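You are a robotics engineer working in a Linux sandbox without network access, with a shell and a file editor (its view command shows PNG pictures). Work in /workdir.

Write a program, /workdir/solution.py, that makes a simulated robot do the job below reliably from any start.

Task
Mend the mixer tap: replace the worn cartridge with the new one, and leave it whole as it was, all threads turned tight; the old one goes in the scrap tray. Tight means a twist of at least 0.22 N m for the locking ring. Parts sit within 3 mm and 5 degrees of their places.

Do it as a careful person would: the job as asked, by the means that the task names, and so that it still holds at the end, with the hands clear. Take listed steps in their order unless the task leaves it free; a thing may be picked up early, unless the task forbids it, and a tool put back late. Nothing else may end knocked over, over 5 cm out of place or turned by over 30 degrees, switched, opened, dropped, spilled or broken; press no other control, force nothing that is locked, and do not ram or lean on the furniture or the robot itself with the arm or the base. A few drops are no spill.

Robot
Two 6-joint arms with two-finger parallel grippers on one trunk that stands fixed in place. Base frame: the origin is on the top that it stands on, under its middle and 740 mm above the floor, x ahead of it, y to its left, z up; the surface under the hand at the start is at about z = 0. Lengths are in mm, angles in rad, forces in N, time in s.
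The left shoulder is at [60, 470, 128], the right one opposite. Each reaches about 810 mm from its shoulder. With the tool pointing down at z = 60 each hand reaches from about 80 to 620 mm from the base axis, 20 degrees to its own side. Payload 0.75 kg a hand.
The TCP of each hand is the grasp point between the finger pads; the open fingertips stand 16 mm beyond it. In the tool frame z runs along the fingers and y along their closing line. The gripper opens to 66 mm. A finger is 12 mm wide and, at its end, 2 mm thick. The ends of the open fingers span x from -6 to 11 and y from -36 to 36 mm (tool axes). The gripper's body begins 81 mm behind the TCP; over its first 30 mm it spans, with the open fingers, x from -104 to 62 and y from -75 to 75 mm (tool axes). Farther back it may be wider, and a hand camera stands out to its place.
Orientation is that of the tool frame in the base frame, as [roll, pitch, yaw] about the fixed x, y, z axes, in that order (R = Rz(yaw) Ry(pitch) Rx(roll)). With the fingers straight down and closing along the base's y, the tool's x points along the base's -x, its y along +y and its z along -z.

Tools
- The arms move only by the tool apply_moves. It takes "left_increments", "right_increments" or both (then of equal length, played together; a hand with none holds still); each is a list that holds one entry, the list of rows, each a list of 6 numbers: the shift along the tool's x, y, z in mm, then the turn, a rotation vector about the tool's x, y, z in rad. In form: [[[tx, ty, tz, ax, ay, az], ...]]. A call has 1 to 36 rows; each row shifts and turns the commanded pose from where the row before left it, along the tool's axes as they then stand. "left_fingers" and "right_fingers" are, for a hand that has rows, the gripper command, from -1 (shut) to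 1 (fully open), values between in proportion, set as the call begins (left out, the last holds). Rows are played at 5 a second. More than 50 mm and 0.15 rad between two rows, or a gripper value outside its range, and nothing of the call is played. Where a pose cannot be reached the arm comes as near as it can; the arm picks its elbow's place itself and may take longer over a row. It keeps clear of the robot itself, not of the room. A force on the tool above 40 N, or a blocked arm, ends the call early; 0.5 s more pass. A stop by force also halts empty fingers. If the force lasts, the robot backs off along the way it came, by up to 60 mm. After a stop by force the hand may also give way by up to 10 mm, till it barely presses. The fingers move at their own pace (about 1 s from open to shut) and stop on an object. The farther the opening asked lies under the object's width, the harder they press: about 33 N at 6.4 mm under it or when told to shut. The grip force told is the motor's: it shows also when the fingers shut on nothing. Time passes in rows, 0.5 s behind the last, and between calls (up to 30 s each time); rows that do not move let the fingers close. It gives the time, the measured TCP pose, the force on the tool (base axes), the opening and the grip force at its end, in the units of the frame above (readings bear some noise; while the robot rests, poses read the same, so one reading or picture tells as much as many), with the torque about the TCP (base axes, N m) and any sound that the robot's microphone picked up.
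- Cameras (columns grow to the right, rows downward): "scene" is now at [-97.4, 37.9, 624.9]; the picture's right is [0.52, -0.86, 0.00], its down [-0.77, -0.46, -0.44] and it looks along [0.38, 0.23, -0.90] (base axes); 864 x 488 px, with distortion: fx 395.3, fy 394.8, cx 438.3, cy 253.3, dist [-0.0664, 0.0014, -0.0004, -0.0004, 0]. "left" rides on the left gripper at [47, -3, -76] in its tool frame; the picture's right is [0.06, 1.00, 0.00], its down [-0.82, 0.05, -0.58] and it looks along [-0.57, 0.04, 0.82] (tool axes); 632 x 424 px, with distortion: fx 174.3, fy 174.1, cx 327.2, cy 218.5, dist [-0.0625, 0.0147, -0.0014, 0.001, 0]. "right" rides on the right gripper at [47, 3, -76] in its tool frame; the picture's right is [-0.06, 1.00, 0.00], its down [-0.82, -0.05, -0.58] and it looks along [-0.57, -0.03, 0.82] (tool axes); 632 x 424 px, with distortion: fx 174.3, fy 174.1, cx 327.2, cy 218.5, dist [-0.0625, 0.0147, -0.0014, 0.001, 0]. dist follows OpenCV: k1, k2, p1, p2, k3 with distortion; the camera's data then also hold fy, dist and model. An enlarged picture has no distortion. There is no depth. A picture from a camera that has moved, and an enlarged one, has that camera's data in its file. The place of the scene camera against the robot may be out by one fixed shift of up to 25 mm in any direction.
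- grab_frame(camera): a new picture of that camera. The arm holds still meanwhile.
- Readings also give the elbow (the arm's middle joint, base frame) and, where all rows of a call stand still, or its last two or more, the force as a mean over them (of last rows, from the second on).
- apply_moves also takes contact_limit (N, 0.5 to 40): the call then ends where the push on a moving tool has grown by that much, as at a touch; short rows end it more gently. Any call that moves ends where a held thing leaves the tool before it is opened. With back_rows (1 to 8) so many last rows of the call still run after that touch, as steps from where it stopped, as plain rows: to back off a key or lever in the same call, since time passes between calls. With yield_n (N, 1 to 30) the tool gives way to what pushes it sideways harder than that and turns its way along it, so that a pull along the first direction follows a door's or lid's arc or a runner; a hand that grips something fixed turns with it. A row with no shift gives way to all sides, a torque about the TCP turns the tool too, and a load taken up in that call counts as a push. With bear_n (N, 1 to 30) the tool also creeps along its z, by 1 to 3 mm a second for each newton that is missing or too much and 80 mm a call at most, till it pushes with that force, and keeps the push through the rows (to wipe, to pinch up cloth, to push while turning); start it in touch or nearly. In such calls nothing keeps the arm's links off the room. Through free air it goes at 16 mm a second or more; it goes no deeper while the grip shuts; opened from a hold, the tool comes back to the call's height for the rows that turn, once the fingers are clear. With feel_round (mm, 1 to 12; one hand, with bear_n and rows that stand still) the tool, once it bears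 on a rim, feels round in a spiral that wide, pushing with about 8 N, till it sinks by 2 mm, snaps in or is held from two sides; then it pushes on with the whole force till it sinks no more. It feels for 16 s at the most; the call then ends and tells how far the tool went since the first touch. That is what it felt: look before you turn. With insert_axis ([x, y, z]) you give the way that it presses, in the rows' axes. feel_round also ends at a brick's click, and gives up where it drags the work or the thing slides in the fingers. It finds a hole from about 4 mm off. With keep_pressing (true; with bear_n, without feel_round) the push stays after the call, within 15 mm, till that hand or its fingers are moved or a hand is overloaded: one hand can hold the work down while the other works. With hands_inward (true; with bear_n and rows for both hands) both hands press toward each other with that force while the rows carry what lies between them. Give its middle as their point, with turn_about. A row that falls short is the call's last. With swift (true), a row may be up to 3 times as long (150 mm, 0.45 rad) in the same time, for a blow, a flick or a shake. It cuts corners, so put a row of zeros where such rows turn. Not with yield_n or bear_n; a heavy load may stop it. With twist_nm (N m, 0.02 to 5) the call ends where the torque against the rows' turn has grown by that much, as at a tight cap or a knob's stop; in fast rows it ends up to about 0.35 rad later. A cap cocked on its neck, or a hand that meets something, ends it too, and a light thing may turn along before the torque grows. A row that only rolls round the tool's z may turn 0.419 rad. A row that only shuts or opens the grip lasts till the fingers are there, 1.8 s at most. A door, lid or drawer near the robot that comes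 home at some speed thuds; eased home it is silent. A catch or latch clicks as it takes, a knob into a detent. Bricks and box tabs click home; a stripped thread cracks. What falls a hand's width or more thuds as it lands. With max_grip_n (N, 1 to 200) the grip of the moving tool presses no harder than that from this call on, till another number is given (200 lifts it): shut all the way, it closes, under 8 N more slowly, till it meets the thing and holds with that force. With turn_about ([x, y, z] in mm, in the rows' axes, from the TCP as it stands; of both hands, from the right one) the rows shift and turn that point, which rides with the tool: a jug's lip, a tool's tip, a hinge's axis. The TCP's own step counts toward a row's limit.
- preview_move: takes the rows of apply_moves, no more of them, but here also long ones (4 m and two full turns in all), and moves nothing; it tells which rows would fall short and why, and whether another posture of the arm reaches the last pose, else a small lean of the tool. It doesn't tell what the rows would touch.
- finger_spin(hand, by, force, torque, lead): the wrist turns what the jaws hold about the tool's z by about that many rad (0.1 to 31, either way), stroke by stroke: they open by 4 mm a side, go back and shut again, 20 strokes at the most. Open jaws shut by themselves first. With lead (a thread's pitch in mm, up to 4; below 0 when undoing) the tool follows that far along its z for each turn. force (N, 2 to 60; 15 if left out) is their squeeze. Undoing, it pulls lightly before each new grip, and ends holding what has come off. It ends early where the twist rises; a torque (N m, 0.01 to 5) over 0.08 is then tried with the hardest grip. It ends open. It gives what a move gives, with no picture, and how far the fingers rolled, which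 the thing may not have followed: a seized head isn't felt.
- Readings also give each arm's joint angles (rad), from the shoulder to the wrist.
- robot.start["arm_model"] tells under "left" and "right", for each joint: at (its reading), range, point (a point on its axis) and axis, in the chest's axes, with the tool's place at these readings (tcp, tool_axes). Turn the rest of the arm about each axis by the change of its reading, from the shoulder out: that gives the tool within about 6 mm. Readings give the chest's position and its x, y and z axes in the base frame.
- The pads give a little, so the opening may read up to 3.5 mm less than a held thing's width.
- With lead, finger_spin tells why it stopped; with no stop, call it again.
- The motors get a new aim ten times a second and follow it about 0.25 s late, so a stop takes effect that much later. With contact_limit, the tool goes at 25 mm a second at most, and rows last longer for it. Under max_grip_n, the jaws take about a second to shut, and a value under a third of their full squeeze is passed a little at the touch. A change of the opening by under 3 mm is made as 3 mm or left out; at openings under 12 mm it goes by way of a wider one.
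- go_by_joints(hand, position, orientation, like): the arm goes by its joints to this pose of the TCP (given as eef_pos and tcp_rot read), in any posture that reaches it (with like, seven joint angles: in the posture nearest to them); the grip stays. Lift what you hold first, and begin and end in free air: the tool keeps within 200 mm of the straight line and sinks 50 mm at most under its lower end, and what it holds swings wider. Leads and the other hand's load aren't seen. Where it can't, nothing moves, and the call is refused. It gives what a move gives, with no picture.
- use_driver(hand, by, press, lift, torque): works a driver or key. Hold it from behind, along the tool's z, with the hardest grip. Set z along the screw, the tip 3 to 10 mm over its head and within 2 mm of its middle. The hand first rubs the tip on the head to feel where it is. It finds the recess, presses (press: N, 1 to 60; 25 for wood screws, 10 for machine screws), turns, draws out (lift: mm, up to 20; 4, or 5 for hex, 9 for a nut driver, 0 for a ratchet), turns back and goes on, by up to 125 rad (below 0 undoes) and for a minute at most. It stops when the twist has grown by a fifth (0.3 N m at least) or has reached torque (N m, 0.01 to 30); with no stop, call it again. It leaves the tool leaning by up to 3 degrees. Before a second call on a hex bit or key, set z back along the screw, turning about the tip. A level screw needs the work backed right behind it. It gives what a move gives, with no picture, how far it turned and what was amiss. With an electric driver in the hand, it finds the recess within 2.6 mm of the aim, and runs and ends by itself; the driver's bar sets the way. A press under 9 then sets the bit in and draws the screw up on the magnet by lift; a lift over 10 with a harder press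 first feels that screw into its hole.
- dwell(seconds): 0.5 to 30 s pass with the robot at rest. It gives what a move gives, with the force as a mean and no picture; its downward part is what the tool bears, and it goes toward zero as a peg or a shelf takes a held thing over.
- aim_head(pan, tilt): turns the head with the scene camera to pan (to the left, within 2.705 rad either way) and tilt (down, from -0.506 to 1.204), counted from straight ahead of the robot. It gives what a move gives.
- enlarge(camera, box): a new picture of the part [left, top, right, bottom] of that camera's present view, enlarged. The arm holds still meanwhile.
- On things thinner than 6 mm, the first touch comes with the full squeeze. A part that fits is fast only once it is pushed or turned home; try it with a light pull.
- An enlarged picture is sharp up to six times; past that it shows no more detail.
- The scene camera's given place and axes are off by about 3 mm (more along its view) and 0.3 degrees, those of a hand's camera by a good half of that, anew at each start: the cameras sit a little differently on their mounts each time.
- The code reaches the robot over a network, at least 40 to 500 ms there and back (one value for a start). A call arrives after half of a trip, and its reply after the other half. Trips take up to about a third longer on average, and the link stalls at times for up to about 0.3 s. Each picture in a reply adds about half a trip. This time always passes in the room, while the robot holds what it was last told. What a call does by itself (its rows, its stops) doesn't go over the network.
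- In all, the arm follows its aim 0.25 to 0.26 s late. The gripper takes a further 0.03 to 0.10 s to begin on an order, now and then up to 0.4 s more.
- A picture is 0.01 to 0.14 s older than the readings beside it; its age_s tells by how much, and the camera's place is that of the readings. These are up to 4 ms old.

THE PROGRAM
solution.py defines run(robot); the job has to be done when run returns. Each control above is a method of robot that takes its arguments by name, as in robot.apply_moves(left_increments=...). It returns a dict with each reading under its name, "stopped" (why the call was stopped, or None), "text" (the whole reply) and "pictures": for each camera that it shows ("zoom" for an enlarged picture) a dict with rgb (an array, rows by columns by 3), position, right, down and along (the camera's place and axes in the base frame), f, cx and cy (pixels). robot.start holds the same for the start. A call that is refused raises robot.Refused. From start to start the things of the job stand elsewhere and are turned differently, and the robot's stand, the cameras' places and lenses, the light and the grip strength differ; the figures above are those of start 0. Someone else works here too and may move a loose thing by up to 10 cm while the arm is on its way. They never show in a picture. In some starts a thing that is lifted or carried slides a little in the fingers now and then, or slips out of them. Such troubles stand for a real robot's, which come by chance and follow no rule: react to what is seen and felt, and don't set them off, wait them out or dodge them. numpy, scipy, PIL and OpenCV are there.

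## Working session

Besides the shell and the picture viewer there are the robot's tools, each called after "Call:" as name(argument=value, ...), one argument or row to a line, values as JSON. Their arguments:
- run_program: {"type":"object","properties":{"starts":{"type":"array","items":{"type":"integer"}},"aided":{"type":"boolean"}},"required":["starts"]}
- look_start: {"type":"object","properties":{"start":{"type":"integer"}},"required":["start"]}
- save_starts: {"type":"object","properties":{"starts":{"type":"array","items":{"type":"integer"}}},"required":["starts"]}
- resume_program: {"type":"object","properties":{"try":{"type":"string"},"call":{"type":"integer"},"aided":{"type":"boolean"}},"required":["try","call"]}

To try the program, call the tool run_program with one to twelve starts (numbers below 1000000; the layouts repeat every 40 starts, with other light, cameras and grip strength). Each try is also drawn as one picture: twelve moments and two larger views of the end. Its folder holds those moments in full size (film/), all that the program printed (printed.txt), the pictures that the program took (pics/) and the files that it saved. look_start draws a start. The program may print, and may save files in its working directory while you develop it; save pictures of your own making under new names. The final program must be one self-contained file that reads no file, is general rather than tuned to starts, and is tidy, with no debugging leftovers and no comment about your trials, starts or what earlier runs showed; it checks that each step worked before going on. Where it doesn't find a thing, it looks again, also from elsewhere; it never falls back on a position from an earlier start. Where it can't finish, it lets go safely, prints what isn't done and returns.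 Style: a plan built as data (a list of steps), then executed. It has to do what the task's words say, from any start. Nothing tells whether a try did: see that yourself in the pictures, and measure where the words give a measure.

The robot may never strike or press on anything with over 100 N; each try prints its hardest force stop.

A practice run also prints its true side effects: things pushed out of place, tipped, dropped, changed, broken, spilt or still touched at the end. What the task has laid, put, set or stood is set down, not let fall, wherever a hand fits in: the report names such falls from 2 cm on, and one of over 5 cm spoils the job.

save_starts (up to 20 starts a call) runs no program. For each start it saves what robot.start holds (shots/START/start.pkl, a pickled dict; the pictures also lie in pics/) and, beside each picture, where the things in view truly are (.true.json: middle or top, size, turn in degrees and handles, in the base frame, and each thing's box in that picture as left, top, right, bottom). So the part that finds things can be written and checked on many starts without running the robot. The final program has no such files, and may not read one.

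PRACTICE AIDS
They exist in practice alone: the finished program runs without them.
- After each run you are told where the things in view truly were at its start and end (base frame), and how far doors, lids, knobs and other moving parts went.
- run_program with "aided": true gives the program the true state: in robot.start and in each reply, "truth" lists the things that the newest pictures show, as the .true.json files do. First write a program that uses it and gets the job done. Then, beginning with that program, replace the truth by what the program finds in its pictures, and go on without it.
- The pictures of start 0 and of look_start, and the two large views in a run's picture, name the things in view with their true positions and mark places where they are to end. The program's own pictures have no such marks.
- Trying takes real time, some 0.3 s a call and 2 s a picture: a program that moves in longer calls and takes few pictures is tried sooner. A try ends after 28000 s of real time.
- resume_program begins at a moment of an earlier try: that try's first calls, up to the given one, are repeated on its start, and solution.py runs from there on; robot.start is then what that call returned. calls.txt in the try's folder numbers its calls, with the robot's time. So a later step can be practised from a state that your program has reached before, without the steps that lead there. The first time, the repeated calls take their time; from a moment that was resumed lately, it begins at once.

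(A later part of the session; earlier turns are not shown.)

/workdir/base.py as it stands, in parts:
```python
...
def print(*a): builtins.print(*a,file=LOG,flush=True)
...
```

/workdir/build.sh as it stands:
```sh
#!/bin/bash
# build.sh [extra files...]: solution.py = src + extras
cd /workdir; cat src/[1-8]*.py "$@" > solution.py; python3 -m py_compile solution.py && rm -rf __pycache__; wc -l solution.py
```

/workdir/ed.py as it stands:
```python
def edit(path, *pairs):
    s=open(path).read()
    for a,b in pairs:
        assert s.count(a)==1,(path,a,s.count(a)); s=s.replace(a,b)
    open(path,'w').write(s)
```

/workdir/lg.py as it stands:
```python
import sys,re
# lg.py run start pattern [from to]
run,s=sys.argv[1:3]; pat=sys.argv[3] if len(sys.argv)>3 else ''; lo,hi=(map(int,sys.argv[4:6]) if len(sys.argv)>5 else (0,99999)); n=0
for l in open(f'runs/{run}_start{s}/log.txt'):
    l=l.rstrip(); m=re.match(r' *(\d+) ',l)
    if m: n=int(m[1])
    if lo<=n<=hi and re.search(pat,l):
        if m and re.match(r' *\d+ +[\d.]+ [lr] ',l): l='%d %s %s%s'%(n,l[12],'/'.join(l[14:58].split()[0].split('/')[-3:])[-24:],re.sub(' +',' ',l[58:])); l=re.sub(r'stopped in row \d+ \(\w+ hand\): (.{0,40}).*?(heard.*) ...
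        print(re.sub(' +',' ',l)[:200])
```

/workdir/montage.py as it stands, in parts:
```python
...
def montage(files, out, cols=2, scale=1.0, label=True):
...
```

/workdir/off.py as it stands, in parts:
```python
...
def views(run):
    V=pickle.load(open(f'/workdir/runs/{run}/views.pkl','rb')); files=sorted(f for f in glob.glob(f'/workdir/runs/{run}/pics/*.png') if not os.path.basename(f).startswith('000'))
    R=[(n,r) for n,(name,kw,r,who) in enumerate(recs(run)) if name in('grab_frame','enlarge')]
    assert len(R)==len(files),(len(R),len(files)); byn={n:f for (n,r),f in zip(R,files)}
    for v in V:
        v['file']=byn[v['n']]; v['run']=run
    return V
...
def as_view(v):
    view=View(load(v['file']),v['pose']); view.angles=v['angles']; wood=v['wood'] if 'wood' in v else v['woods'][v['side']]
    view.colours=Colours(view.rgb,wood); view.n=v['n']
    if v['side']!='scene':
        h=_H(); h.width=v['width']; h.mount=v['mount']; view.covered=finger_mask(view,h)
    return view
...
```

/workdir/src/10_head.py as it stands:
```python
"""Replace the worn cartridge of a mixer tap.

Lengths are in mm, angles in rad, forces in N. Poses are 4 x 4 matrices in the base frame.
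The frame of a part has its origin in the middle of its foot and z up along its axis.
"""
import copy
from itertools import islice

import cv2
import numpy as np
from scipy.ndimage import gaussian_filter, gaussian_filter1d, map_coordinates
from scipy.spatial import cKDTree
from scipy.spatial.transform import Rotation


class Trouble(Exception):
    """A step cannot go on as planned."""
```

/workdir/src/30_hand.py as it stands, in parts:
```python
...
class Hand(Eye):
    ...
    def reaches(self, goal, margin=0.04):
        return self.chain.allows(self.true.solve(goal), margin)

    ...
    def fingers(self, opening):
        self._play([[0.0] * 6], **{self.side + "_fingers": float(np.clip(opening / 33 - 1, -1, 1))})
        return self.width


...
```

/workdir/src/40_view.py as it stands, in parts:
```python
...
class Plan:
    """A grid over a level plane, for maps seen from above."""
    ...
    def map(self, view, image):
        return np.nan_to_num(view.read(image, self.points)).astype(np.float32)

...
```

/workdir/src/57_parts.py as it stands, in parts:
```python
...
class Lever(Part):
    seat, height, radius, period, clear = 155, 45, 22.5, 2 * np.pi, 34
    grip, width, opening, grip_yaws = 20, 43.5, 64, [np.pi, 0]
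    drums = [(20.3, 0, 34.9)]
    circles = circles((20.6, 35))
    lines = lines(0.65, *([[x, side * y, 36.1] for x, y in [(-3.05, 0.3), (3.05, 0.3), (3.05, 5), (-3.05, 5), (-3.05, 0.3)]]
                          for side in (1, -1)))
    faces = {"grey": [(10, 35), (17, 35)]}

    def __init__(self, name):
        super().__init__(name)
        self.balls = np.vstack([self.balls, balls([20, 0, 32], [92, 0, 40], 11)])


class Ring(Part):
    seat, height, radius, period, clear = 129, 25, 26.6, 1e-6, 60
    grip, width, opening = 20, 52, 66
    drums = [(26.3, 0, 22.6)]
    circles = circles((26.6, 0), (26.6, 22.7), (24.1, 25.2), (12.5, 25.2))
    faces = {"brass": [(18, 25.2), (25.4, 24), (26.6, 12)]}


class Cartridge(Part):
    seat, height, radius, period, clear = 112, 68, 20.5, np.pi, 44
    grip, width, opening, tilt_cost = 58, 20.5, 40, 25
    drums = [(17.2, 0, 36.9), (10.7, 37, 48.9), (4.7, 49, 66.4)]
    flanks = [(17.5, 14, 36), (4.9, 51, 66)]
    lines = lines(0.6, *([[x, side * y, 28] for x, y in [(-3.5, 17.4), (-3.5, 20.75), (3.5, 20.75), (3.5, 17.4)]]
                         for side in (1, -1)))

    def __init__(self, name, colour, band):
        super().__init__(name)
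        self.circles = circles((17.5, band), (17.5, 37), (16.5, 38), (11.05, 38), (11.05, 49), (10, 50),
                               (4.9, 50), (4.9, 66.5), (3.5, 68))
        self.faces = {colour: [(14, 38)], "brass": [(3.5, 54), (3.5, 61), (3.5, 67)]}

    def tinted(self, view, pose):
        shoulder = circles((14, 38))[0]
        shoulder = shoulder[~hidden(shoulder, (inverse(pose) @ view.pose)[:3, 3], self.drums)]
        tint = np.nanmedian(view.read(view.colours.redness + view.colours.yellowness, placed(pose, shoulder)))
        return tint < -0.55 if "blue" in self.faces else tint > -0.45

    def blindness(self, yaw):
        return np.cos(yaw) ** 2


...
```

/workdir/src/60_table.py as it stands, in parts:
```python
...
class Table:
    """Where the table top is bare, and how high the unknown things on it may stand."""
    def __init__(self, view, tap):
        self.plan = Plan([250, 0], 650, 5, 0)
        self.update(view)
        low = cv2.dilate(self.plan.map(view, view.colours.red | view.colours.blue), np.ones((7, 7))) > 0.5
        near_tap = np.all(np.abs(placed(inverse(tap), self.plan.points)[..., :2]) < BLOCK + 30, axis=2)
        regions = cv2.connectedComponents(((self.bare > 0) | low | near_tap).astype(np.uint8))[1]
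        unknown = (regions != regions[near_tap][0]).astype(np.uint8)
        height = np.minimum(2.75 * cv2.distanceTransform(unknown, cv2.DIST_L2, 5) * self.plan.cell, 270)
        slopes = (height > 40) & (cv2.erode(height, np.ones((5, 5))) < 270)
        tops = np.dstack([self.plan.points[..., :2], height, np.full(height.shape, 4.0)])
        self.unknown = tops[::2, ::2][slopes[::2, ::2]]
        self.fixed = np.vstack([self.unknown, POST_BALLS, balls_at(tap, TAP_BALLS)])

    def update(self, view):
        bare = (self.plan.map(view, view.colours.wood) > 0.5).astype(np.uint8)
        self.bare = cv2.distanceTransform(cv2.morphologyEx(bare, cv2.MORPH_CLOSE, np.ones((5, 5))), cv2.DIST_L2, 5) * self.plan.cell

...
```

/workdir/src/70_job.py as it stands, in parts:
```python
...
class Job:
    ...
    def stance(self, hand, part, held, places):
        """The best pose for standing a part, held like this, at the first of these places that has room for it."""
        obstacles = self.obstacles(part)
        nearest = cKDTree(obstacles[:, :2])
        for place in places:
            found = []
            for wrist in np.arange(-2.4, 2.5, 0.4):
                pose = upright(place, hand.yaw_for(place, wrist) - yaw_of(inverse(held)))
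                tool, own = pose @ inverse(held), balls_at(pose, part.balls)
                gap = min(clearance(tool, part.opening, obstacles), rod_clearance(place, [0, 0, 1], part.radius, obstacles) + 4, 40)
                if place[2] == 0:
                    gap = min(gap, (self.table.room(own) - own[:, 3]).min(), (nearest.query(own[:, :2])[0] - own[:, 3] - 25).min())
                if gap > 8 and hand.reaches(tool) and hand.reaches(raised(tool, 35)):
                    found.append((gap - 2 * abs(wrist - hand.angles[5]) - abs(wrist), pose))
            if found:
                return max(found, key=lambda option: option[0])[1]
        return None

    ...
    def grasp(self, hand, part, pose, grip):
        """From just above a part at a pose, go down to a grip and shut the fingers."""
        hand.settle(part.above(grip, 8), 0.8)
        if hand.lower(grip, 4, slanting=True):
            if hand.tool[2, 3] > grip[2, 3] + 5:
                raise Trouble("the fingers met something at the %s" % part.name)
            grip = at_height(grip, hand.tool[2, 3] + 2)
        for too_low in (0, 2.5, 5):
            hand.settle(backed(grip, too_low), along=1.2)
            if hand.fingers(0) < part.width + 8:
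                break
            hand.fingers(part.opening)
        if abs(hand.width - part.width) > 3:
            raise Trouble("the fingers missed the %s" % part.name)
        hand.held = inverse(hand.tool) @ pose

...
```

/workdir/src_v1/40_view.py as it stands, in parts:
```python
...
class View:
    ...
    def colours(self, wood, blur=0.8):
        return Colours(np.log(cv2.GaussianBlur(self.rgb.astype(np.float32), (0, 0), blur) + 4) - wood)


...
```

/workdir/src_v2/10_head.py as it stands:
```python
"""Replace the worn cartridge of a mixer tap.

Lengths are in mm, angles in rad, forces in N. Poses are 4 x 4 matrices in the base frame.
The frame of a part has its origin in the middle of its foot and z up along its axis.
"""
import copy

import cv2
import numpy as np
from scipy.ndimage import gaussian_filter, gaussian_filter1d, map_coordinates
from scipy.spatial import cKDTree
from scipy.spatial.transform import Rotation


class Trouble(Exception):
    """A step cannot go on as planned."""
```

```bash
cd /workdir && for s in 0 1 2 3 4 5 6 7 8 9 10 11; do echo "== $s: "; python3 lg.py 019 $s 'MATCH.*check_hold' | sed -E 's/.*check_hold (.*) share ([0-9.]+) .* off (\[.*\]) turn (\[.*\]) held.*/\1 \2 \3 \4/' | cut -c1-80 | awk '{printf "%s | ", $0}' | sed 's/cartridge//g; s/locking //g'; echo; done
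```

```text
== 0: 
lever 1.00 [-0.5 0.5 -1.2] [ 0.3 0.1 -0.4] | lever 1.00 [ 0.3 -0.1 -0.4] [0. 0.1 0.5] | ring 0.88 [-0.3 0.9 -1.9] [-0.7 0.4 0. ] | ring 0.87 [ 0.3 0.4 -0.7] [ 0. -0.1 -0. ] | worn  0.86 [-1.4 0.2 -0.8] [ 0.1 0.1 -0. ] | worn  0.88 [0.4 0.2 0.1] [-0.1 0.1 -0.2] | new  0.89 [ 0. -0.2 -0.1] [ 0. -0.2 0. ] | new  0.88 [0.4 0.1 0.1] [ 0.1 0.1 -0.1] | ring 0.90 [ 1.1 -0.3 0.5] [-0.3 -0.1 0. ] | ring 0.87 [-0.1 0.6 0.5] [ 0. 0.2 -0. ] | lever 1.00 [-0.6 -0.4 -0.9] [ 0.3 0.2 -0.2] | lever 1.00 [ 0.3 0. -0. ] [ 0. 0.2 -0.1] | 
== 1: 
lever 0.97 [ 0.1 0.6 -0.2] [-0.3 -0.1 -0.3] | lever 0.91 [ 0. 0. -2.1] [ 0.1 -0.7 0.1] | ring 0.90 [-0.5 -0.4 0.8] [ 0.9 -0.8 -0. ] | ring 0.90 [-0. -0.1 -1.4] [-0.3 -0.2 0. ] | worn  0.86 [ 0.4 -0.2 0.5] [ 0.1 0.1 -0.2] | worn  0.87 [ 0.1 0.3 -1.1] [ 0. -0.1 -0.6] | worn  0.79 [-1.3 -0.3 0.1] [0.2 0. 1.7] | worn  0.76 [ 0.5 -0.3 -1.1] [ 0.1 -0.1 0.4] | worn  0.85 [0.2 0.4 1.3] [-0.3 -0. -3.4] | worn  0.89 [ 0. -0.1 -1.4] [-0. -0. -0.3] | new  0.88 [-0.8 -0.1 0.5] [-0.1 -0. -0.1] | new  0.86 [-0.5 0.2 -0.8] [ 0.1 -0. 0. ] | ring 0.88 [-3.1 -2.2 0.5] [ 0.2 0.4 -0. ] | ring 0.87 [-0.1 0.5 -1.1] [ 0.1 -0.1 -0. ] | lever 0.90 [ 0.6 0.1 -1.1] [-0.4 -0.9 -0.1] | lever 1.00 [ 0.1 -0.2 -1.3] [-0.2 0.2 0.1] | 
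== 2: 
lever 1.00 [ 0.1 -0.3 -1. ] [ 0.3 -0.1 0. ] | lever 1.00 [ 0.2 0.3 -1.5] [-0.1 0.1 0.3] | ring 0.88 [-0.3 0.5 0.7] [-0.9 0.5 -0. ] | ring 0.85 [ 0.1 -0.1 -1.8] [-0.1 -0.1 -0. ] | worn  0.88 [-0.8 0.1 0. ] [0.2 0.1 0.7] | worn  0.91 [-0.1 0.3 -0.9] [-0.1 0.1 -0.1] | new  0.91 [ 0.5 -0.5 0.7] [ 0. -0.1 0.1] | new  0.90 [-0.5 0.3 1.3] [-0.1 0.3 0.1] | ring 0.89 [0.4 0.1 0.8] [-0.2 -0.2 0. ] | ring 0.87 [-0.3 0.1 0.1] [ 0. 0.3 -0. ] | lever 1.00 [-0.2 0.5 -0.9] [-0.1 -0.1 0.4] | lever 0.99 [ 0.9 0.5 -0.5] [ 0.1 -0.2 -0.8] | 
== 3: 
lever 1.00 [-1.3 0.1 -1.2] [ 0.5 0.2 -0.2] | lever 1.00 [-0.1 -0.2 -0.9] [-0.2 0.4 0.4] | ring 0.90 [-0.4 1.4 0.5] [-1. 0.1 -0. ] | ring 0.88 [-0.1 -0.1 -0.9] [-0. -0.1 -0. ] | worn  0.83 [-2.2 -0.2 0.4] [0.1 0.1 0.3] | worn  0.88 [ 0.5 0. -0.7] [ 0. 0.2 -0.4] | new  0.90 [ 1.8 -1.3 0.3] [ 0. -0.1 3.6] | new  0.88 [-0.2 -0.4 0.4] [-0.1 0.1 -0. ] |  281 MATCH fit_ring/bring_over/fetch/pick/check_hold ring share 0.39 non | ring 0.84 [ 4.3 1.5 -0.3] [-0.2 -0.2 0. ] | ring 0.92 [-0.8 0.3 -0.1] [ 0.1 -0.1 -0. ] | lever 1.00 [ 0. 0.6 -0.9] [ 0. -0.1 -0.3] | lever 0.98 [ 0.2 -0.3 -0.3] [-0.3 -0. -0.3] | 
== 4: 
lever 0.99 [ 0.1 0.6 -1.3] [0.2 0.2 0. ] | lever 1.00 [ 0.7 -0.4 -1.4] [ 0. -0.2 -0.1] | ring 0.88 [0.3 0.3 0.6] [-0.2 0.4 -0. ] | ring 0.88 [ 0.2 0.6 -1. ] [ 0.1 -0. -0. ] | worn  0.86 [-0.1 0.1 0.5] [ 0.7 -0.5 0. ] | worn  0.89 [-0.1 0.2 -0.4] [-0.1 0.2 -0.5] | new  0.91 [0. 0. 0.7] [ 0.1 0.1 -0.1] | new  0.91 [-0.4 0.5 -0.4] [ 0. -0. 0.1] | ring 0.87 [-0.4 0.6 1. ] [-0.3 -0.2 0. ] | ring 0.87 [ 0.1 -1. -0.4] [ 0. 0.1 -0. ] | lever 0.98 [-0.2 -1.1 0.2] [ 0. -0.1 0.2] | lever 1.00 [ 0.1 0.2 -0.4] [0. 0.5 0.1] | 
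== 5: 
lever 1.00 [-0.6 -0.5 -0.9] [ 0. 0.1 -0.7] | lever 0.98 [-0.4 0.2 -0.5] [-0.2 -0.2 0.1] | ring 0.87 [-0.5 1.1 0.3] [-1.4 0.2 -0. ] | ring 0.87 [-0. -0.4 -0.5] [-0. -0.1 -0. ] | worn  0.86 [-1.7 -0.5 0.7] [-0.2 -0. -0. ] | worn  0.91 [ 0.7 0.2 -0.3] [-0.1 -0.1 -0.2] | new  0.89 [ 0. -0.8 1.4] [ 0. -0. -0.1] | new  0.91 [ 0.6 0.5 -0.7] [0.1 0.1 0.1] | ring 0.88 [-0.5 -0.1 1.1] [-0. -0. -0.] | ring 0.87 [ 0.2 -0.2 -0.4] [0.1 0.1 0. ] | lever 0.99 [-1.1 -0.8 -1. ] [-0.2 0.2 -0.6] | lever 1.00 [ 0.3 0.7 -0.2] [ 0.2 0.1 -0.4] | 
== 6: 
lever 0.99 [-0.5 0. -1.4] [ 0.1 0.1 -0.3] | lever 0.98 [-0.4 -0.5 -0.6] [-0.1 -0.1 1.5] | ring 0.89 [0.2 0.8 0.9] [-0.7 0.1 -0. ] | ring 0.86 [-0.3 -0.3 -1.3] [ 0.1 -0.1 -0. ] | worn  0.86 [-0.7 -0.9 1.1] [-1.9 0. -1.5] | worn  0.88 [ 0.5 -0.6 -1. ] [-0.2 0.1 -0.1] | new  0.89 [-1.5 0. 0.6] [-0. 0.2 0. ] | new  0.91 [-0.4 0.1 -0.5] [-0. 0.2 0. ] | ring 0.87 [0.5 1.9 0.5] [ 0.3 -0.3 -0. ] | ring 0.88 [ 0. -0.5 -0.5] [-0.3 0.4 0. ] | lever 0.94 [-0.7 -0.8 -0.4] [0.2 0.1 0.5] | lever 1.00 [ 0.2 0.6 -0.1] [0.2 0.2 0.1] | 
== 7: 
lever 0.99 [-0.7 -0.1 -1.3] [ 0.3 0.1 -0.1] | lever 0.99 [-0.3 -0.4 -0.7] [-0.1 0.2 0.1] | ring 0.90 [-0.2 1. 0.5] [-0.8 0.8 -0. ] | ring 0.91 [ 0.1 -0.1 -0.7] [ 0.2 -0.2 -0. ] | worn  0.86 [-0.2 -0.1 0.4] [ 0.1 -1.5 -0.4] | worn  0.94 [ 0.2 -0.1 -0.9] [-0. -0.1 -0.1] | new  0.88 [0.8 0.5 0.1] [-0.1 -0. 0. ] | new  0.94 [-0.5 0.7 0.3] [0. 0. 0.1] | ring 0.89 [ 0.3 -0.9 0.5] [-0.1 0.1 0. ] | ring 0.90 [-0. -0.2 0.1] [-0. 0.1 -0. ] | lever 1.00 [-1. -0. -0.8] [0.1 0.3 0. ] | lever 1.00 [ 0.1 0.1 -0. ] [0.2 0.1 0.2] | 
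== 8: 
lever 0.99 [-0.8 0.1 -1.1] [0.4 0.4 0. ] | lever 1.00 [ 0. -0.7 -0.3] [-0.3 -0.2 -0.1] | ring 0.88 [-0.5 0.3 0.1] [-0.4 0.8 -0. ] | ring 0.88 [ 0.5 -0. -0.8] [ 0.1 -0.2 -0. ] | worn  0.86 [-1.2 -0.2 0.2] [ 0.3 -0.5 -0.3] | worn  0.92 [ 0.3 0.3 -1. ] [-0.2 0.2 -0.2] | new  0.90 [ 0.5 -0.2 -0.1] [0.1 0.2 0.1] | new  0.91 [ 0.3 -0.1 0.4] [ 0. -0.1 -0. ] | ring 0.87 [ 0.1 -0.6 1.3] [-0. -0.3 0. ] | ring 0.90 [ 0.2 0.4 -0.4] [-0. -0.1 -0. ] | lever 0.99 [-0.4 1.5 -0.2] [-0. 0.2 -0.3] | lever 1.00 [ 0.2 0. -0.1] [0.3 0.2 0.6] | 
== 9: 
lever 1.00 [-1.5 -0.1 -1.1] [ 0.5 -0.1 -0.3] | lever 0.98 [-0.2 -0.2 -0.8] [-0.5 0.4 1. ] | ring 0.90 [-0. 2. 0.7] [-0.7 0.5 -0. ] | ring 0.84 [ 0.3 1. -0.9] [ 0.4 -0.1 -0. ] | worn  0.80 [-1.3 -0.3 0.4] [ 0.5 -1.5 -0.3] | worn  0.87 [ 0.6 0.1 -0.3] [-0.1 0. -0.4] | new  0.91 [-0.4 1. 0.1] [-0. -0.2 -0.1] | new  0.91 [ 0.6 -0.5 0.4] [ 0. -0.1 0.3] | ring 0.87 [0.5 0.8 1.2] [ 0.2 -0.5 -0. ] | ring 0.87 [ 0.4 -0.1 -0.3] [-0.1 0.1 -0. ] | lever 0.99 [-1.1 0.4 -0.9] [0.3 0.7 0.4] | lever 0.99 [-0.1 -0.2 -0.1] [ 0.3 -0.1 -0.2] | 
== 10: 
lever 1.00 [ 0.2 -0.6 -1. ] [0.1 0. 0.1] | lever 1.00 [-1.6 0.5 -4.4] [-0.3 4. -0.4] | ring 0.90 [ 1.9 1.5 -0.4] [-1.2 0.6 -0. ] | ring 0.87 [-0.1 0.5 -0.6] [ 0.2 -0. -0. ] | worn  0.88 [-2.8 -0.8 0.4] [-0.1 2.4 -0.1] | worn  0.92 [-0.4 0. -1.5] [-0.2 0.3 -0.3] | new  0.92 [0.9 1. 1. ] [0. 0.1 0.2] | new  0.91 [-0.1 0. -1.5] [0.1 0. 0.2] | ring 0.90 [ 1. -0.7 1. ] [-0.2 -0.1 0. ] | ring 0.88 [ 0.4 -0.1 -0.6] [0.1 0.1 0. ] | lever 1.00 [-0.2 -1. -0.9] [-0.3 -0.1 0.3] | lever 1.00 [ 0.3 0.2 -0.9] [ 0.3 -0. -0.6] | 
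== 11: 
lever 0.97 [-1. -0.4 -0.8] [ 0.2 0. -0.5] | lever 0.94 [ 0.8 0.2 -1.4] [0. 0. 0.3] | ring 0.89 [-0.6 0.3 0.9] [-1. 0.4 -0. ] | ring 0.90 [-0.2 0. -0.8] [ 0.1 0.2 -0. ] | worn  0.86 [-1.3 -0.9 0.3] [ 0.3 0.1 -0.4] | worn  0.86 [-0.2 0.1 -0.7] [-0. -0. 0.] | worn  0.84 [-1.7 -0.7 0.2] [-0.3 0.1 0. ] | worn  0.90 [-0. 0.2 -0. ] [-0.1 -0. -0.2] | new  0.92 [-0.5 0. 0.6] [-0.1 0. -0.1] | new  0.87 [ 0. -0.1 0.2] [ 0.2 -0.1 0.1] | ring 0.91 [1.3 0.2 0.5] [0. 0.3 0. ] | ring 0.90 [ 0.2 -0.3 -0.1] [0. 0.2 0. ] | lever 0.92 [-0.3 -0.5 -1.1] [ 0. 0.2 -0. ] | lever 1.00 [0. 0.2 0.5] [-0. 0.2 -0. ] | 
```

```bash
cd /workdir && cat ed.py && python3 - <<'E'
from ed import edit
edit('src/57_parts.py',
 ("grip, width, opening, grip_yaws = 20, 43.5, 64, [np.pi, 0]","grip, width, opening, grip_yaws = 23, 43.2, 64, [np.pi, 0]"),
 ("grip, width, opening = 20, 52, 66","grip, width, opening = 21.5, 52, 66"),
 ("grip, width, opening, tilt_cost = 58, 20.5, 40, 25","grip, width, opening, tilt_cost = 60, 20.5, 40, 25"))
edit('src/70_job.py',
 ("if hand.fingers(0) < part.width + 8:","if hand.fingers(0) < part.width + 2.5:"),
 ("""        for place in places:
            found = []
""","""        for least, place in product((12, 3), places):
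            found = []
"""),
 ("if gap > 8 and hand.reaches(tool)","if gap > least and hand.reaches(tool)"))
edit('src/10_head.py',("from itertools import islice","from itertools import islice, product"))
edit('src/60_table.py',
 ("""        self.plan = Plan([250, 0], 650, 5, 0)
        self.update(view)
""","""        self.plan, self.bare = Plan([250, 0], 650, 5, 0), 0
        self.update(view)
"""),
 ("""        bare = (self.plan.map(view, view.colours.wood) > 0.5).astype(np.uint8)
""","""        \"\"\"Take in a new picture. Where an arm hides the table, what was seen before holds.\"\"\"
        arm = cv2.dilate(cv2.morphologyEx(self.plan.map(view, view.colours.dark), cv2.MORPH_OPEN, np.ones((9, 9))), np.ones((9, 9))) > 0.5
        bare = ((self.plan.map(view, view.colours.wood) > 0.5) | arm & (self.bare > 0)).astype(np.uint8)
"""))
E
cat > t1.py <<'E'
from off import *
V=views('019_start1'); sc=[v for v in V if v['side']=='scene']
print([(v['n'],v['who']) for v in sc])
ov=[v for v in sc if 'calibrate' in v['who']][0]; tap=V[-1]['tap']
view=as_view(ov); view.pose=[v for v in sc if v['n']==155][0]['pose']; T=Table(view,tap); ims=[]
def show(): ims.append(cv2.resize(cv2.applyColorMap(np.clip(T.bare*2.5,0,255).astype(np.uint8)[::-1,::-1].T[::1,::1],cv2.COLORMAP_JET),None,fx=1.6,fy=1.6))
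show()
for v in sc:
    if 'parking' in v['who']: T.update(as_view(v)); show()
ims.append(cv2.resize(cv2.imread([v for v in sc if v['n']==155][0]['file']),None,fx=.5,fy=.5))
montage(ims,'v/a.png',3)
E
python3 t1.py
```

```text
def edit(path, *pairs):
    s=open(path).read()
    for a,b in pairs:
        assert s.count(a)==1,(path,a,s.count(a)); s=s.replace(a,b)
    open(path,'w').write(s)
[(2, 'find_tap/aim'), (3, 'find_tap'), (4, 'find_tap/search_tray/see_tray'), (5, 'calibrate'), (47, 'remove/put_aside/parking'), (117, 'remove/put_aside/parking'), (132, 'scrap_worn/search_tray/see_tray'), (155, 'scrap_worn/fetch/put_aside/parking'), (158, 'free_hands/put_aside/parking'), (174, 'scrap_worn/search_tray/see_tray'), (206, 'scrap_worn/fetch/put_aside/parking')]
```

View /workdir/v/a.png

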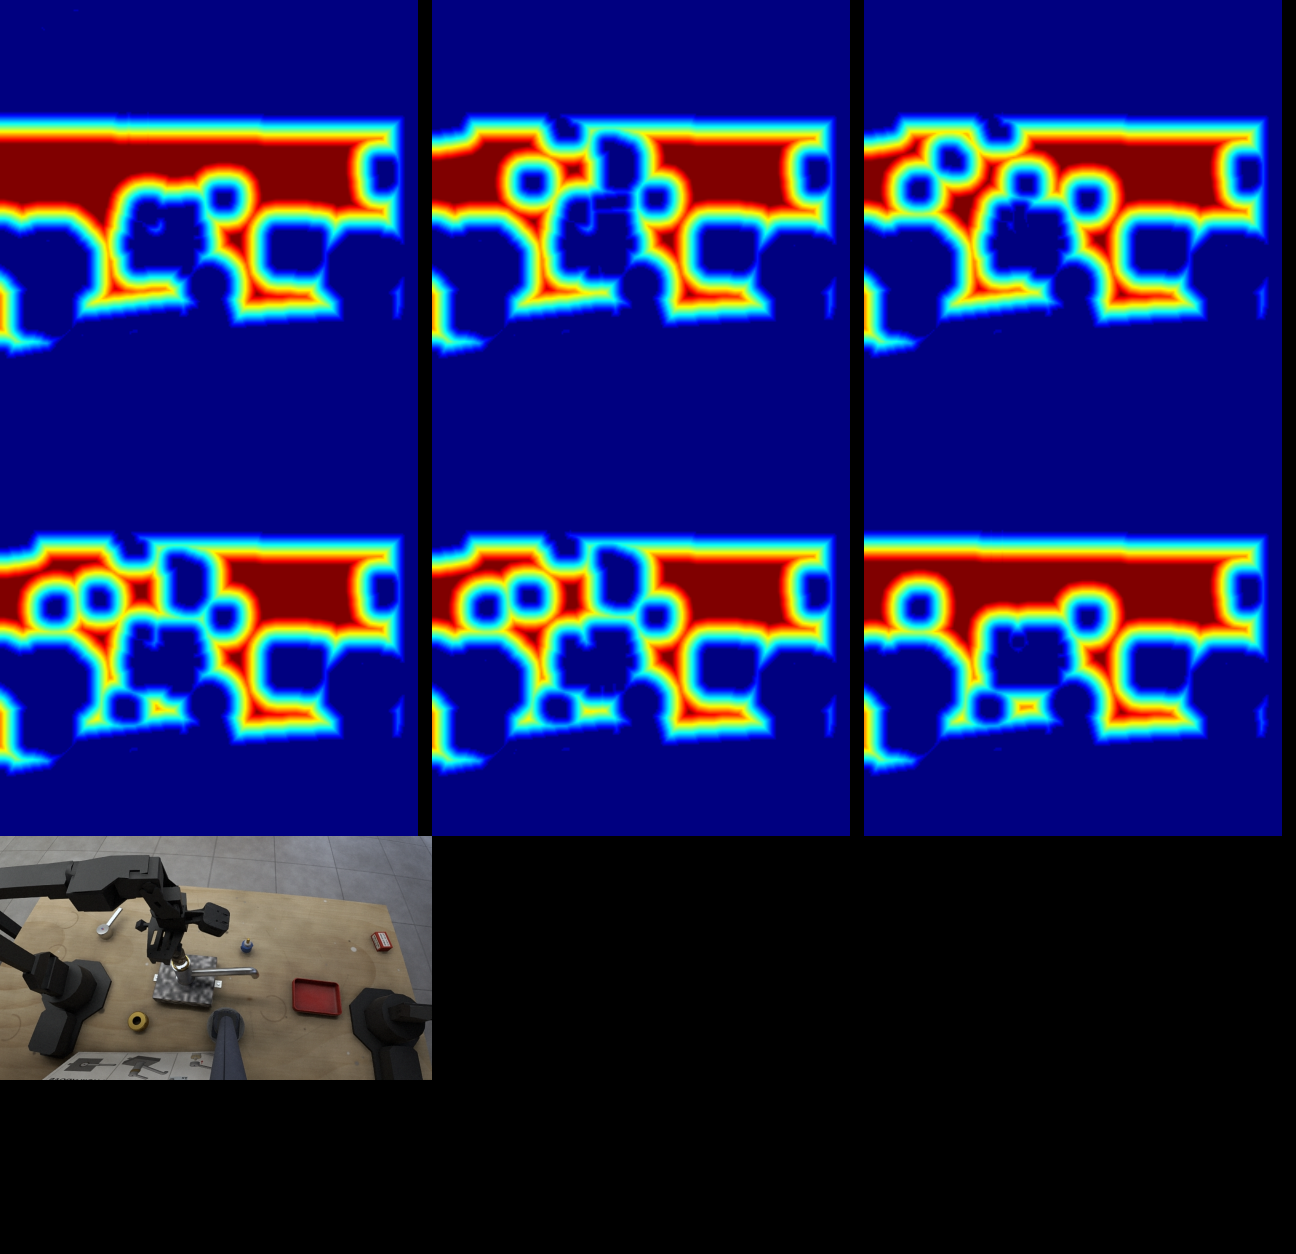

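```bash
cd /workdir && python3 - <<'E'
from ed import edit
edit('src/60_table.py',
 ("""        arm = cv2.dilate(cv2.morphologyEx(self.plan.map(view, view.colours.dark), cv2.MORPH_OPEN, np.ones((9, 9))), np.ones((9, 9))) > 0.5
""","""        arm = cv2.erode(self.plan.map(view, view.colours.dark | view.colours.grey), np.ones((11, 11)))
        arm = cv2.dilate(arm, np.ones((25, 25))) > 0.5
"""))
E
python3 t1.py; ./build.sh dev_tail.py
```

```text
[(2, 'find_tap/aim'), (3, 'find_tap'), (4, 'find_tap/search_tray/see_tray'), (5, 'calibrate'), (47, 'remove/put_aside/parking'), (117, 'remove/put_aside/parking'), (132, 'scrap_worn/search_tray/see_tray'), (155, 'scrap_worn/fetch/put_aside/parking'), (158, 'free_hands/put_aside/parking'), (174, 'scrap_worn/search_tray/see_tray'), (206, 'scrap_worn/fetch/put_aside/parking')]
1842 solution.py
```

View /workdir/v/a.png

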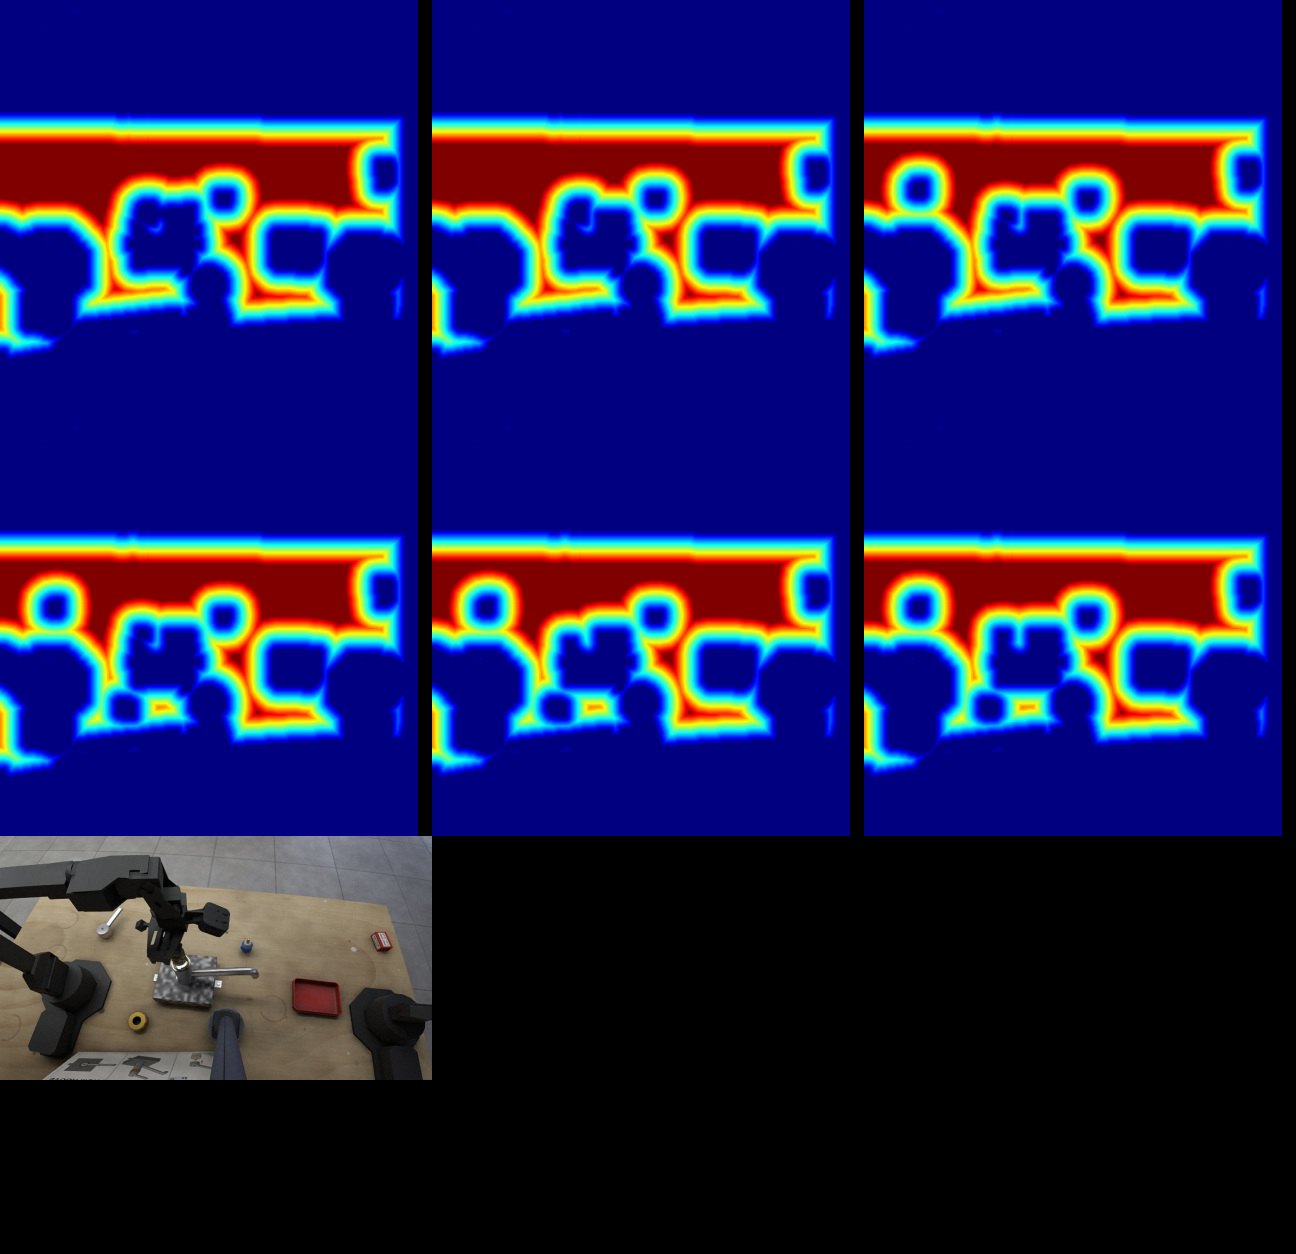

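Call:
run_program(
  starts=[12,13,14,15,16,17,18,19,50,90,41,42],
  aided=true,
)

```text
start 12: the program ran to its end; ended at 648 s after 487 calls; force stops 0; side effects: none; picture: runs/020_start12/film.png
truly, at the start (base frame, mm): new cartridge middle [163.0, 41.0, 34.0], turned 60.0 degrees; locking ring middle [80.0, 180.0, 141.0], turned 90.0 degrees; tap lever middle [80.0, 142.0, 177.0], turned 90.0 degrees; tray top [79.0, -175.0, 4.0], turned 92.0 degrees; shelf stud box middle [290.0, -470.0, 14.0], turned 8.0 degrees
truly, at the end (base frame, mm): new cartridge middle [79.0, 180.0, 146.0], turned 90.0 degrees; locking ring middle [80.0, 180.0, 141.0], turned 8.0 degrees; tap lever middle [80.0, 142.0, 177.0], turned 90.0 degrees; worn cartridge middle [67.0, -181.0, 38.0], turned -179.0 degrees; tray top [79.0, -175.0, 4.0], turned 92.0 degrees; shelf stud box middle [290.0, -470.0, 14.0], turned 8.0 degrees
Trouble: the fingers missed the new cartridge.
The tap is mended.
calls 487 clock 648.1 real 658

start 13: the program ran to its end; ended at 622 s after 465 calls; force stops 0; side effects: none; picture: runs/020_start13/film.png
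truly, at the start (base frame, mm): new cartridge middle [61.0, 242.0, 34.0], turned -179.0 degrees; locking ring middle [170.0, -30.0, 141.0], turned -90.0 degrees; tap lever middle [170.0, 8.0, 177.0], turned -90.0 degrees; tray top [285.0, 341.0, 4.0], turned -73.0 degrees; scrap tray middle [285.0, 341.0, 13.0], turned -73.0 degrees
truly, at the end (base frame, mm): locking ring middle [170.0, -30.0, 141.0], turned -173.0 degrees; tap lever middle [170.0, 8.0, 177.0], turned -89.0 degrees; worn cartridge middle [292.0, 345.0, 38.0], turned -25.0 degrees; tray top [285.0, 341.0, 4.0], turned -73.0 degrees; scrap tray middle [285.0, 341.0, 13.0], turned -73.0 degrees
The tap is mended.
calls 465 clock 621.9 real 684

start 14: the program ran to its end; ended at 545 s after 421 calls; force stops 0; side effects: none; picture: runs/020_start14/film.png
truly, at the start (base frame, mm): new cartridge middle [191.0, 91.0, 34.0], turned 134.0 degrees; locking ring middle [80.0, 180.0, 141.0], turned 90.0 degrees; tap lever middle [80.0, 142.0, 177.0], turned 90.0 degrees; tray top [189.0, -124.0, 4.0], turned 92.0 degrees; shelf stud box middle [290.0, -470.0, 14.0], turned 8.0 degrees
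truly, at the end (base frame, mm): locking ring middle [80.0, 180.0, 141.0], turned 9.0 degrees; tap lever middle [80.0, 142.0, 177.0], turned 90.0 degrees; worn cartridge middle [186.0, -107.0, 38.0], turned 77.0 degrees; tray top [189.0, -124.0, 4.0], turned 92.0 degrees; shelf stud box middle [290.0, -470.0, 14.0], turned 8.0 degrees
The tap is mended.
calls 421 clock 544.5 real 593

start 15: the program ran to its end; ended at 544 s after 413 calls; force stops 0; side effects: none; picture: runs/020_start15/film.png
truly, at the start (base frame, mm): new cartridge middle [165.0, 11.0, 34.0], turned 34.0 degrees; locking ring middle [80.0, 180.0, 141.0], turned 90.0 degrees; tap lever middle [80.0, 142.0, 177.0], turned 90.0 degrees; tray top [192.0, -138.0, 4.0], turned 87.0 degrees; shelf stud box middle [290.0, -470.0, 14.0], turned 8.0 degrees
truly, at the end (base frame, mm): new cartridge middle [80.0, 180.0, 146.0], turned -89.0 degrees; locking ring middle [80.0, 180.0, 141.0], turned -5.0 degrees; tap lever middle [80.0, 142.0, 177.0], turned 90.0 degrees; worn cartridge middle [189.0, -141.0, 38.0], turned -153.0 degrees; tray top [192.0, -138.0, 4.0], turned 87.0 degrees; shelf stud box middle [290.0, -470.0, 14.0], turned 8.0 degrees; scrap tray middle [192.0, -138.0, 13.0], turned 87.0 degrees
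The tap is mended.
calls 413 clock 544.5 real 617

start 16: the program ran to its end; ended at 680 s after 415 calls; force stops 0; side effects: none; picture: runs/020_start16/film.png
truly, at the start (base frame, mm): new cartridge middle [9.0, 281.0, 34.0], turned 69.0 degrees; locking ring middle [170.0, -30.0, 141.0], turned -90.0 degrees; tap lever middle [170.0, 8.0, 177.0], turned -90.0 degrees; tray top [160.0, 239.0, 4.0], turned -97.0 degrees; scrap tray middle [160.0, 239.0, 13.0], turned -97.0 degrees
truly, at the end (base frame, mm): new cartridge middle [170.0, -30.0, 146.0], turned 90.0 degrees; locking ring middle [170.0, -30.0, 141.0], turned 79.0 degrees; tap lever middle [170.0, 8.0, 177.0], turned -90.0 degrees; worn cartridge middle [165.0, 253.0, 38.0], turned -177.0 degrees; tray top [160.0, 239.0, 4.0], turned -97.0 degrees; scrap tray middle [160.0, 239.0, 13.0], turned -97.0 degrees
The tap is mended.
calls 415 clock 679.5 real 738

start 17: the program ran to its end; ended at 685 s after 456 calls; force stops 1, the hardest at 40 N; side effects: none; picture: runs/020_start17/film.png
truly, at the start (base frame, mm): new cartridge middle [58.0, 119.0, 34.0], turned 26.0 degrees; locking ring middle [170.0, -30.0, 141.0], turned -90.0 degrees; tap lever middle [170.0, 8.0, 177.0], turned -90.0 degrees; tray top [195.0, 278.0, 4.0], turned 31.0 degrees; scrap tray middle [195.0, 278.0, 13.0], turned 31.0 degrees
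truly, at the end (base frame, mm): new cartridge middle [170.0, -29.0, 146.0], turned -89.0 degrees; locking ring middle [170.0, -30.0, 141.0], turned -167.0 degrees; tap lever middle [171.0, 8.0, 177.0], turned -92.0 degrees; worn cartridge middle [188.0, 288.0, 38.0], turned -9.0 degrees; tray top [195.0, 278.0, 4.0], turned 31.0 degrees; scrap tray middle [195.0, 278.0, 13.0], turned 31.0 degrees
The tap is mended.
calls 456 clock 684.9 real 738

start 18: the program ran to its end; ended at 516 s after 413 calls; force stops 0; side effects: none; picture: runs/020_start18/film.png
truly, at the start (base frame, mm): new cartridge middle [240.0, 222.0, 34.0], turned 131.0 degrees; locking ring middle [320.0, 20.0, 141.0], turned -90.0 degrees; tap lever middle [320.0, 58.0, 177.0], turned -90.0 degrees; tray top [224.0, 399.0, 4.0], turned -115.0 degrees; scrap tray middle [224.0, 399.0, 13.0], turned -115.0 degrees
truly, at the end (base frame, mm): locking ring middle [320.0, 20.0, 141.0], turned -172.0 degrees; tap lever middle [320.0, 58.0, 177.0], turned -90.0 degrees; worn cartridge middle [219.0, 411.0, 38.0], turned -21.0 degrees; tray top [224.0, 399.0, 4.0], turned -115.0 degrees; scrap tray middle [224.0, 399.0, 13.0], turned -115.0 degrees; shelf stud box middle [110.0, 670.0, 14.0], turned -172.0 degrees
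The tap is mended.
calls 413 clock 516.3 real 570

start 19: the program ran to its end; ended at 705 s after 447 calls; force stops 1, the hardest at 40 N; side effects: none; picture: runs/020_start19/film.png
truly, at the start (base frame, mm): new cartridge middle [30.0, 112.0, 34.0], turned 8.0 degrees; locking ring middle [170.0, -30.0, 141.0], turned -90.0 degrees; tap lever middle [170.0, 8.0, 177.0], turned -90.0 degrees; tray top [145.0, 229.0, 4.0], turned -75.0 degrees; scrap tray middle [145.0, 229.0, 13.0], turned -75.0 degrees; leaflet middle [369.0, 58.0, 133.0], turned -88.0 degrees
truly, at the end (base frame, mm): new cartridge middle [170.0, -30.0, 146.0], turned -90.0 degrees; locking ring middle [170.0, -30.0, 141.0], turned 170.0 degrees; tap lever middle [170.0, 8.0, 177.0], turned -89.0 degrees; worn cartridge middle [140.0, 249.0, 38.0], turned -160.0 degrees; tray top [145.0, 229.0, 4.0], turned -75.0 degrees; scrap tray middle [145.0, 229.0, 13.0], turned -75.0 degrees
The tap is mended.
calls 447 clock 704.8 real 741

start 50: the program ran to its end; ended at 562 s after 420 calls; force stops 0; side effects: none; picture: runs/020_start50/film.png
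truly, at the start (base frame, mm): new cartridge middle [191.0, 194.0, 34.0], turned 179.0 degrees; locking ring middle [220.0, 20.0, 141.0], turned -90.0 degrees; tap lever middle [220.0, 58.0, 177.0], turned -90.0 degrees; tray top [331.0, 407.0, 4.0], turned -59.0 degrees; scrap tray middle [331.0, 407.0, 13.0], turned -59.0 degrees
truly, at the end (base frame, mm): new cartridge middle [219.0, 20.0, 146.0], turned 90.0 degrees; locking ring middle [220.0, 20.0, 141.0], turned 164.0 degrees; tap lever middle [220.0, 58.0, 177.0], turned -90.0 degrees; worn cartridge middle [336.0, 414.0, 38.0], turned -34.0 degrees; tray top [331.0, 407.0, 4.0], turned -59.0 degrees; scrap tray middle [331.0, 407.0, 13.0], turned -59.0 degrees
The tap is mended.
calls 420 clock 562.4 real 622

start 90: the program ran to its end; ended at 534 s after 433 calls; force stops 0; side effects: none; picture: runs/020_start90/film.png
truly, at the start (base frame, mm): new cartridge middle [191.0, 194.0, 34.0], turned 179.0 degrees; locking ring middle [220.0, 20.0, 141.0], turned -90.0 degrees; tap lever middle [220.0, 58.0, 177.0], turned -90.0 degrees; tray top [331.0, 407.0, 4.0], turned -59.0 degrees; scrap tray middle [331.0, 407.0, 13.0], turned -59.0 degrees
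truly, at the end (base frame, mm): new cartridge middle [219.0, 20.0, 146.0], turned 90.0 degrees; locking ring middle [220.0, 20.0, 141.0], turned 166.0 degrees; tap lever middle [220.0, 58.0, 177.0], turned -90.0 degrees; worn cartridge middle [339.0, 408.0, 38.0], turned -35.0 degrees; tray top [331.0, 407.0, 4.0], turned -59.0 degrees; scrap tray middle [331.0, 407.0, 13.0], turned -59.0 degrees
The tap is mended.
calls 433 clock 533.5 real 587

start 41: the program ran to its end; ended at 619 s after 451 calls; force stops 0; side effects: none; picture: runs/020_start41/film.png
truly, at the start (base frame, mm): new cartridge middle [260.0, -45.0, 34.0], turned 21.0 degrees; locking ring middle [130.0, 130.0, 141.0], turned 90.0 degrees; tap lever middle [130.0, 92.0, 177.0], turned 90.0 degrees; tray top [115.0, -262.0, 4.0], turned 89.0 degrees; scrap tray middle [115.0, -262.0, 13.0], turned 89.0 degrees
truly, at the end (base frame, mm): new cartridge middle [129.0, 131.0, 146.0], turned 90.0 degrees; locking ring middle [130.0, 130.0, 141.0], turned 16.0 degrees; tap lever middle [130.0, 92.0, 177.0], turned 91.0 degrees; worn cartridge middle [124.0, -267.0, 38.0], turned -165.0 degrees; tray top [115.0, -262.0, 4.0], turned 89.0 degrees; shelf stud box middle [340.0, -520.0, 14.0], turned 8.0 degrees; scrap tray middle [115.0, -262.0, 13.0], turned 89.0 degrees
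The tap is mended.
calls 451 clock 618.6 real 632

start 42: the program ran to its end; ended at 782 s after 491 calls; force stops 0; side effects: none; picture: runs/020_start42/film.png
truly, at the start (base frame, mm): new cartridge middle [186.0, 109.0, 34.0], turned -157.0 degrees; locking ring middle [320.0, 20.0, 141.0], turned -90.0 degrees; tap lever middle [320.0, 58.0, 177.0], turned -90.0 degrees; tray top [257.0, 315.0, 4.0], turned 1.0 degrees; scrap tray middle [257.0, 315.0, 13.0], turned 1.0 degrees; leaflet middle [578.0, 78.0, 133.0], turned -77.0 degrees
truly, at the end (base frame, mm): new cartridge middle [319.0, 19.0, 146.0], turned -91.0 degrees; locking ring middle [320.0, 20.0, 141.0], turned -172.0 degrees; tap lever middle [320.0, 58.0, 177.0], turned -90.0 degrees; worn cartridge middle [257.0, 327.0, 38.0], turned 12.0 degrees; tray top [257.0, 315.0, 4.0], turned 1.0 degrees; scrap tray middle [257.0, 315.0, 13.0], turned 1.0 degrees; shelf stud box middle [110.0, 670.0, 14.0], turned -172.0 degrees
Trouble: the left arm was stopped on its way (stopped in row 5 (left hand): the held thing left the tool; the commanded pose is now the measured one).
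The tap is mended.
calls 491 clock 781.5 real 767
```

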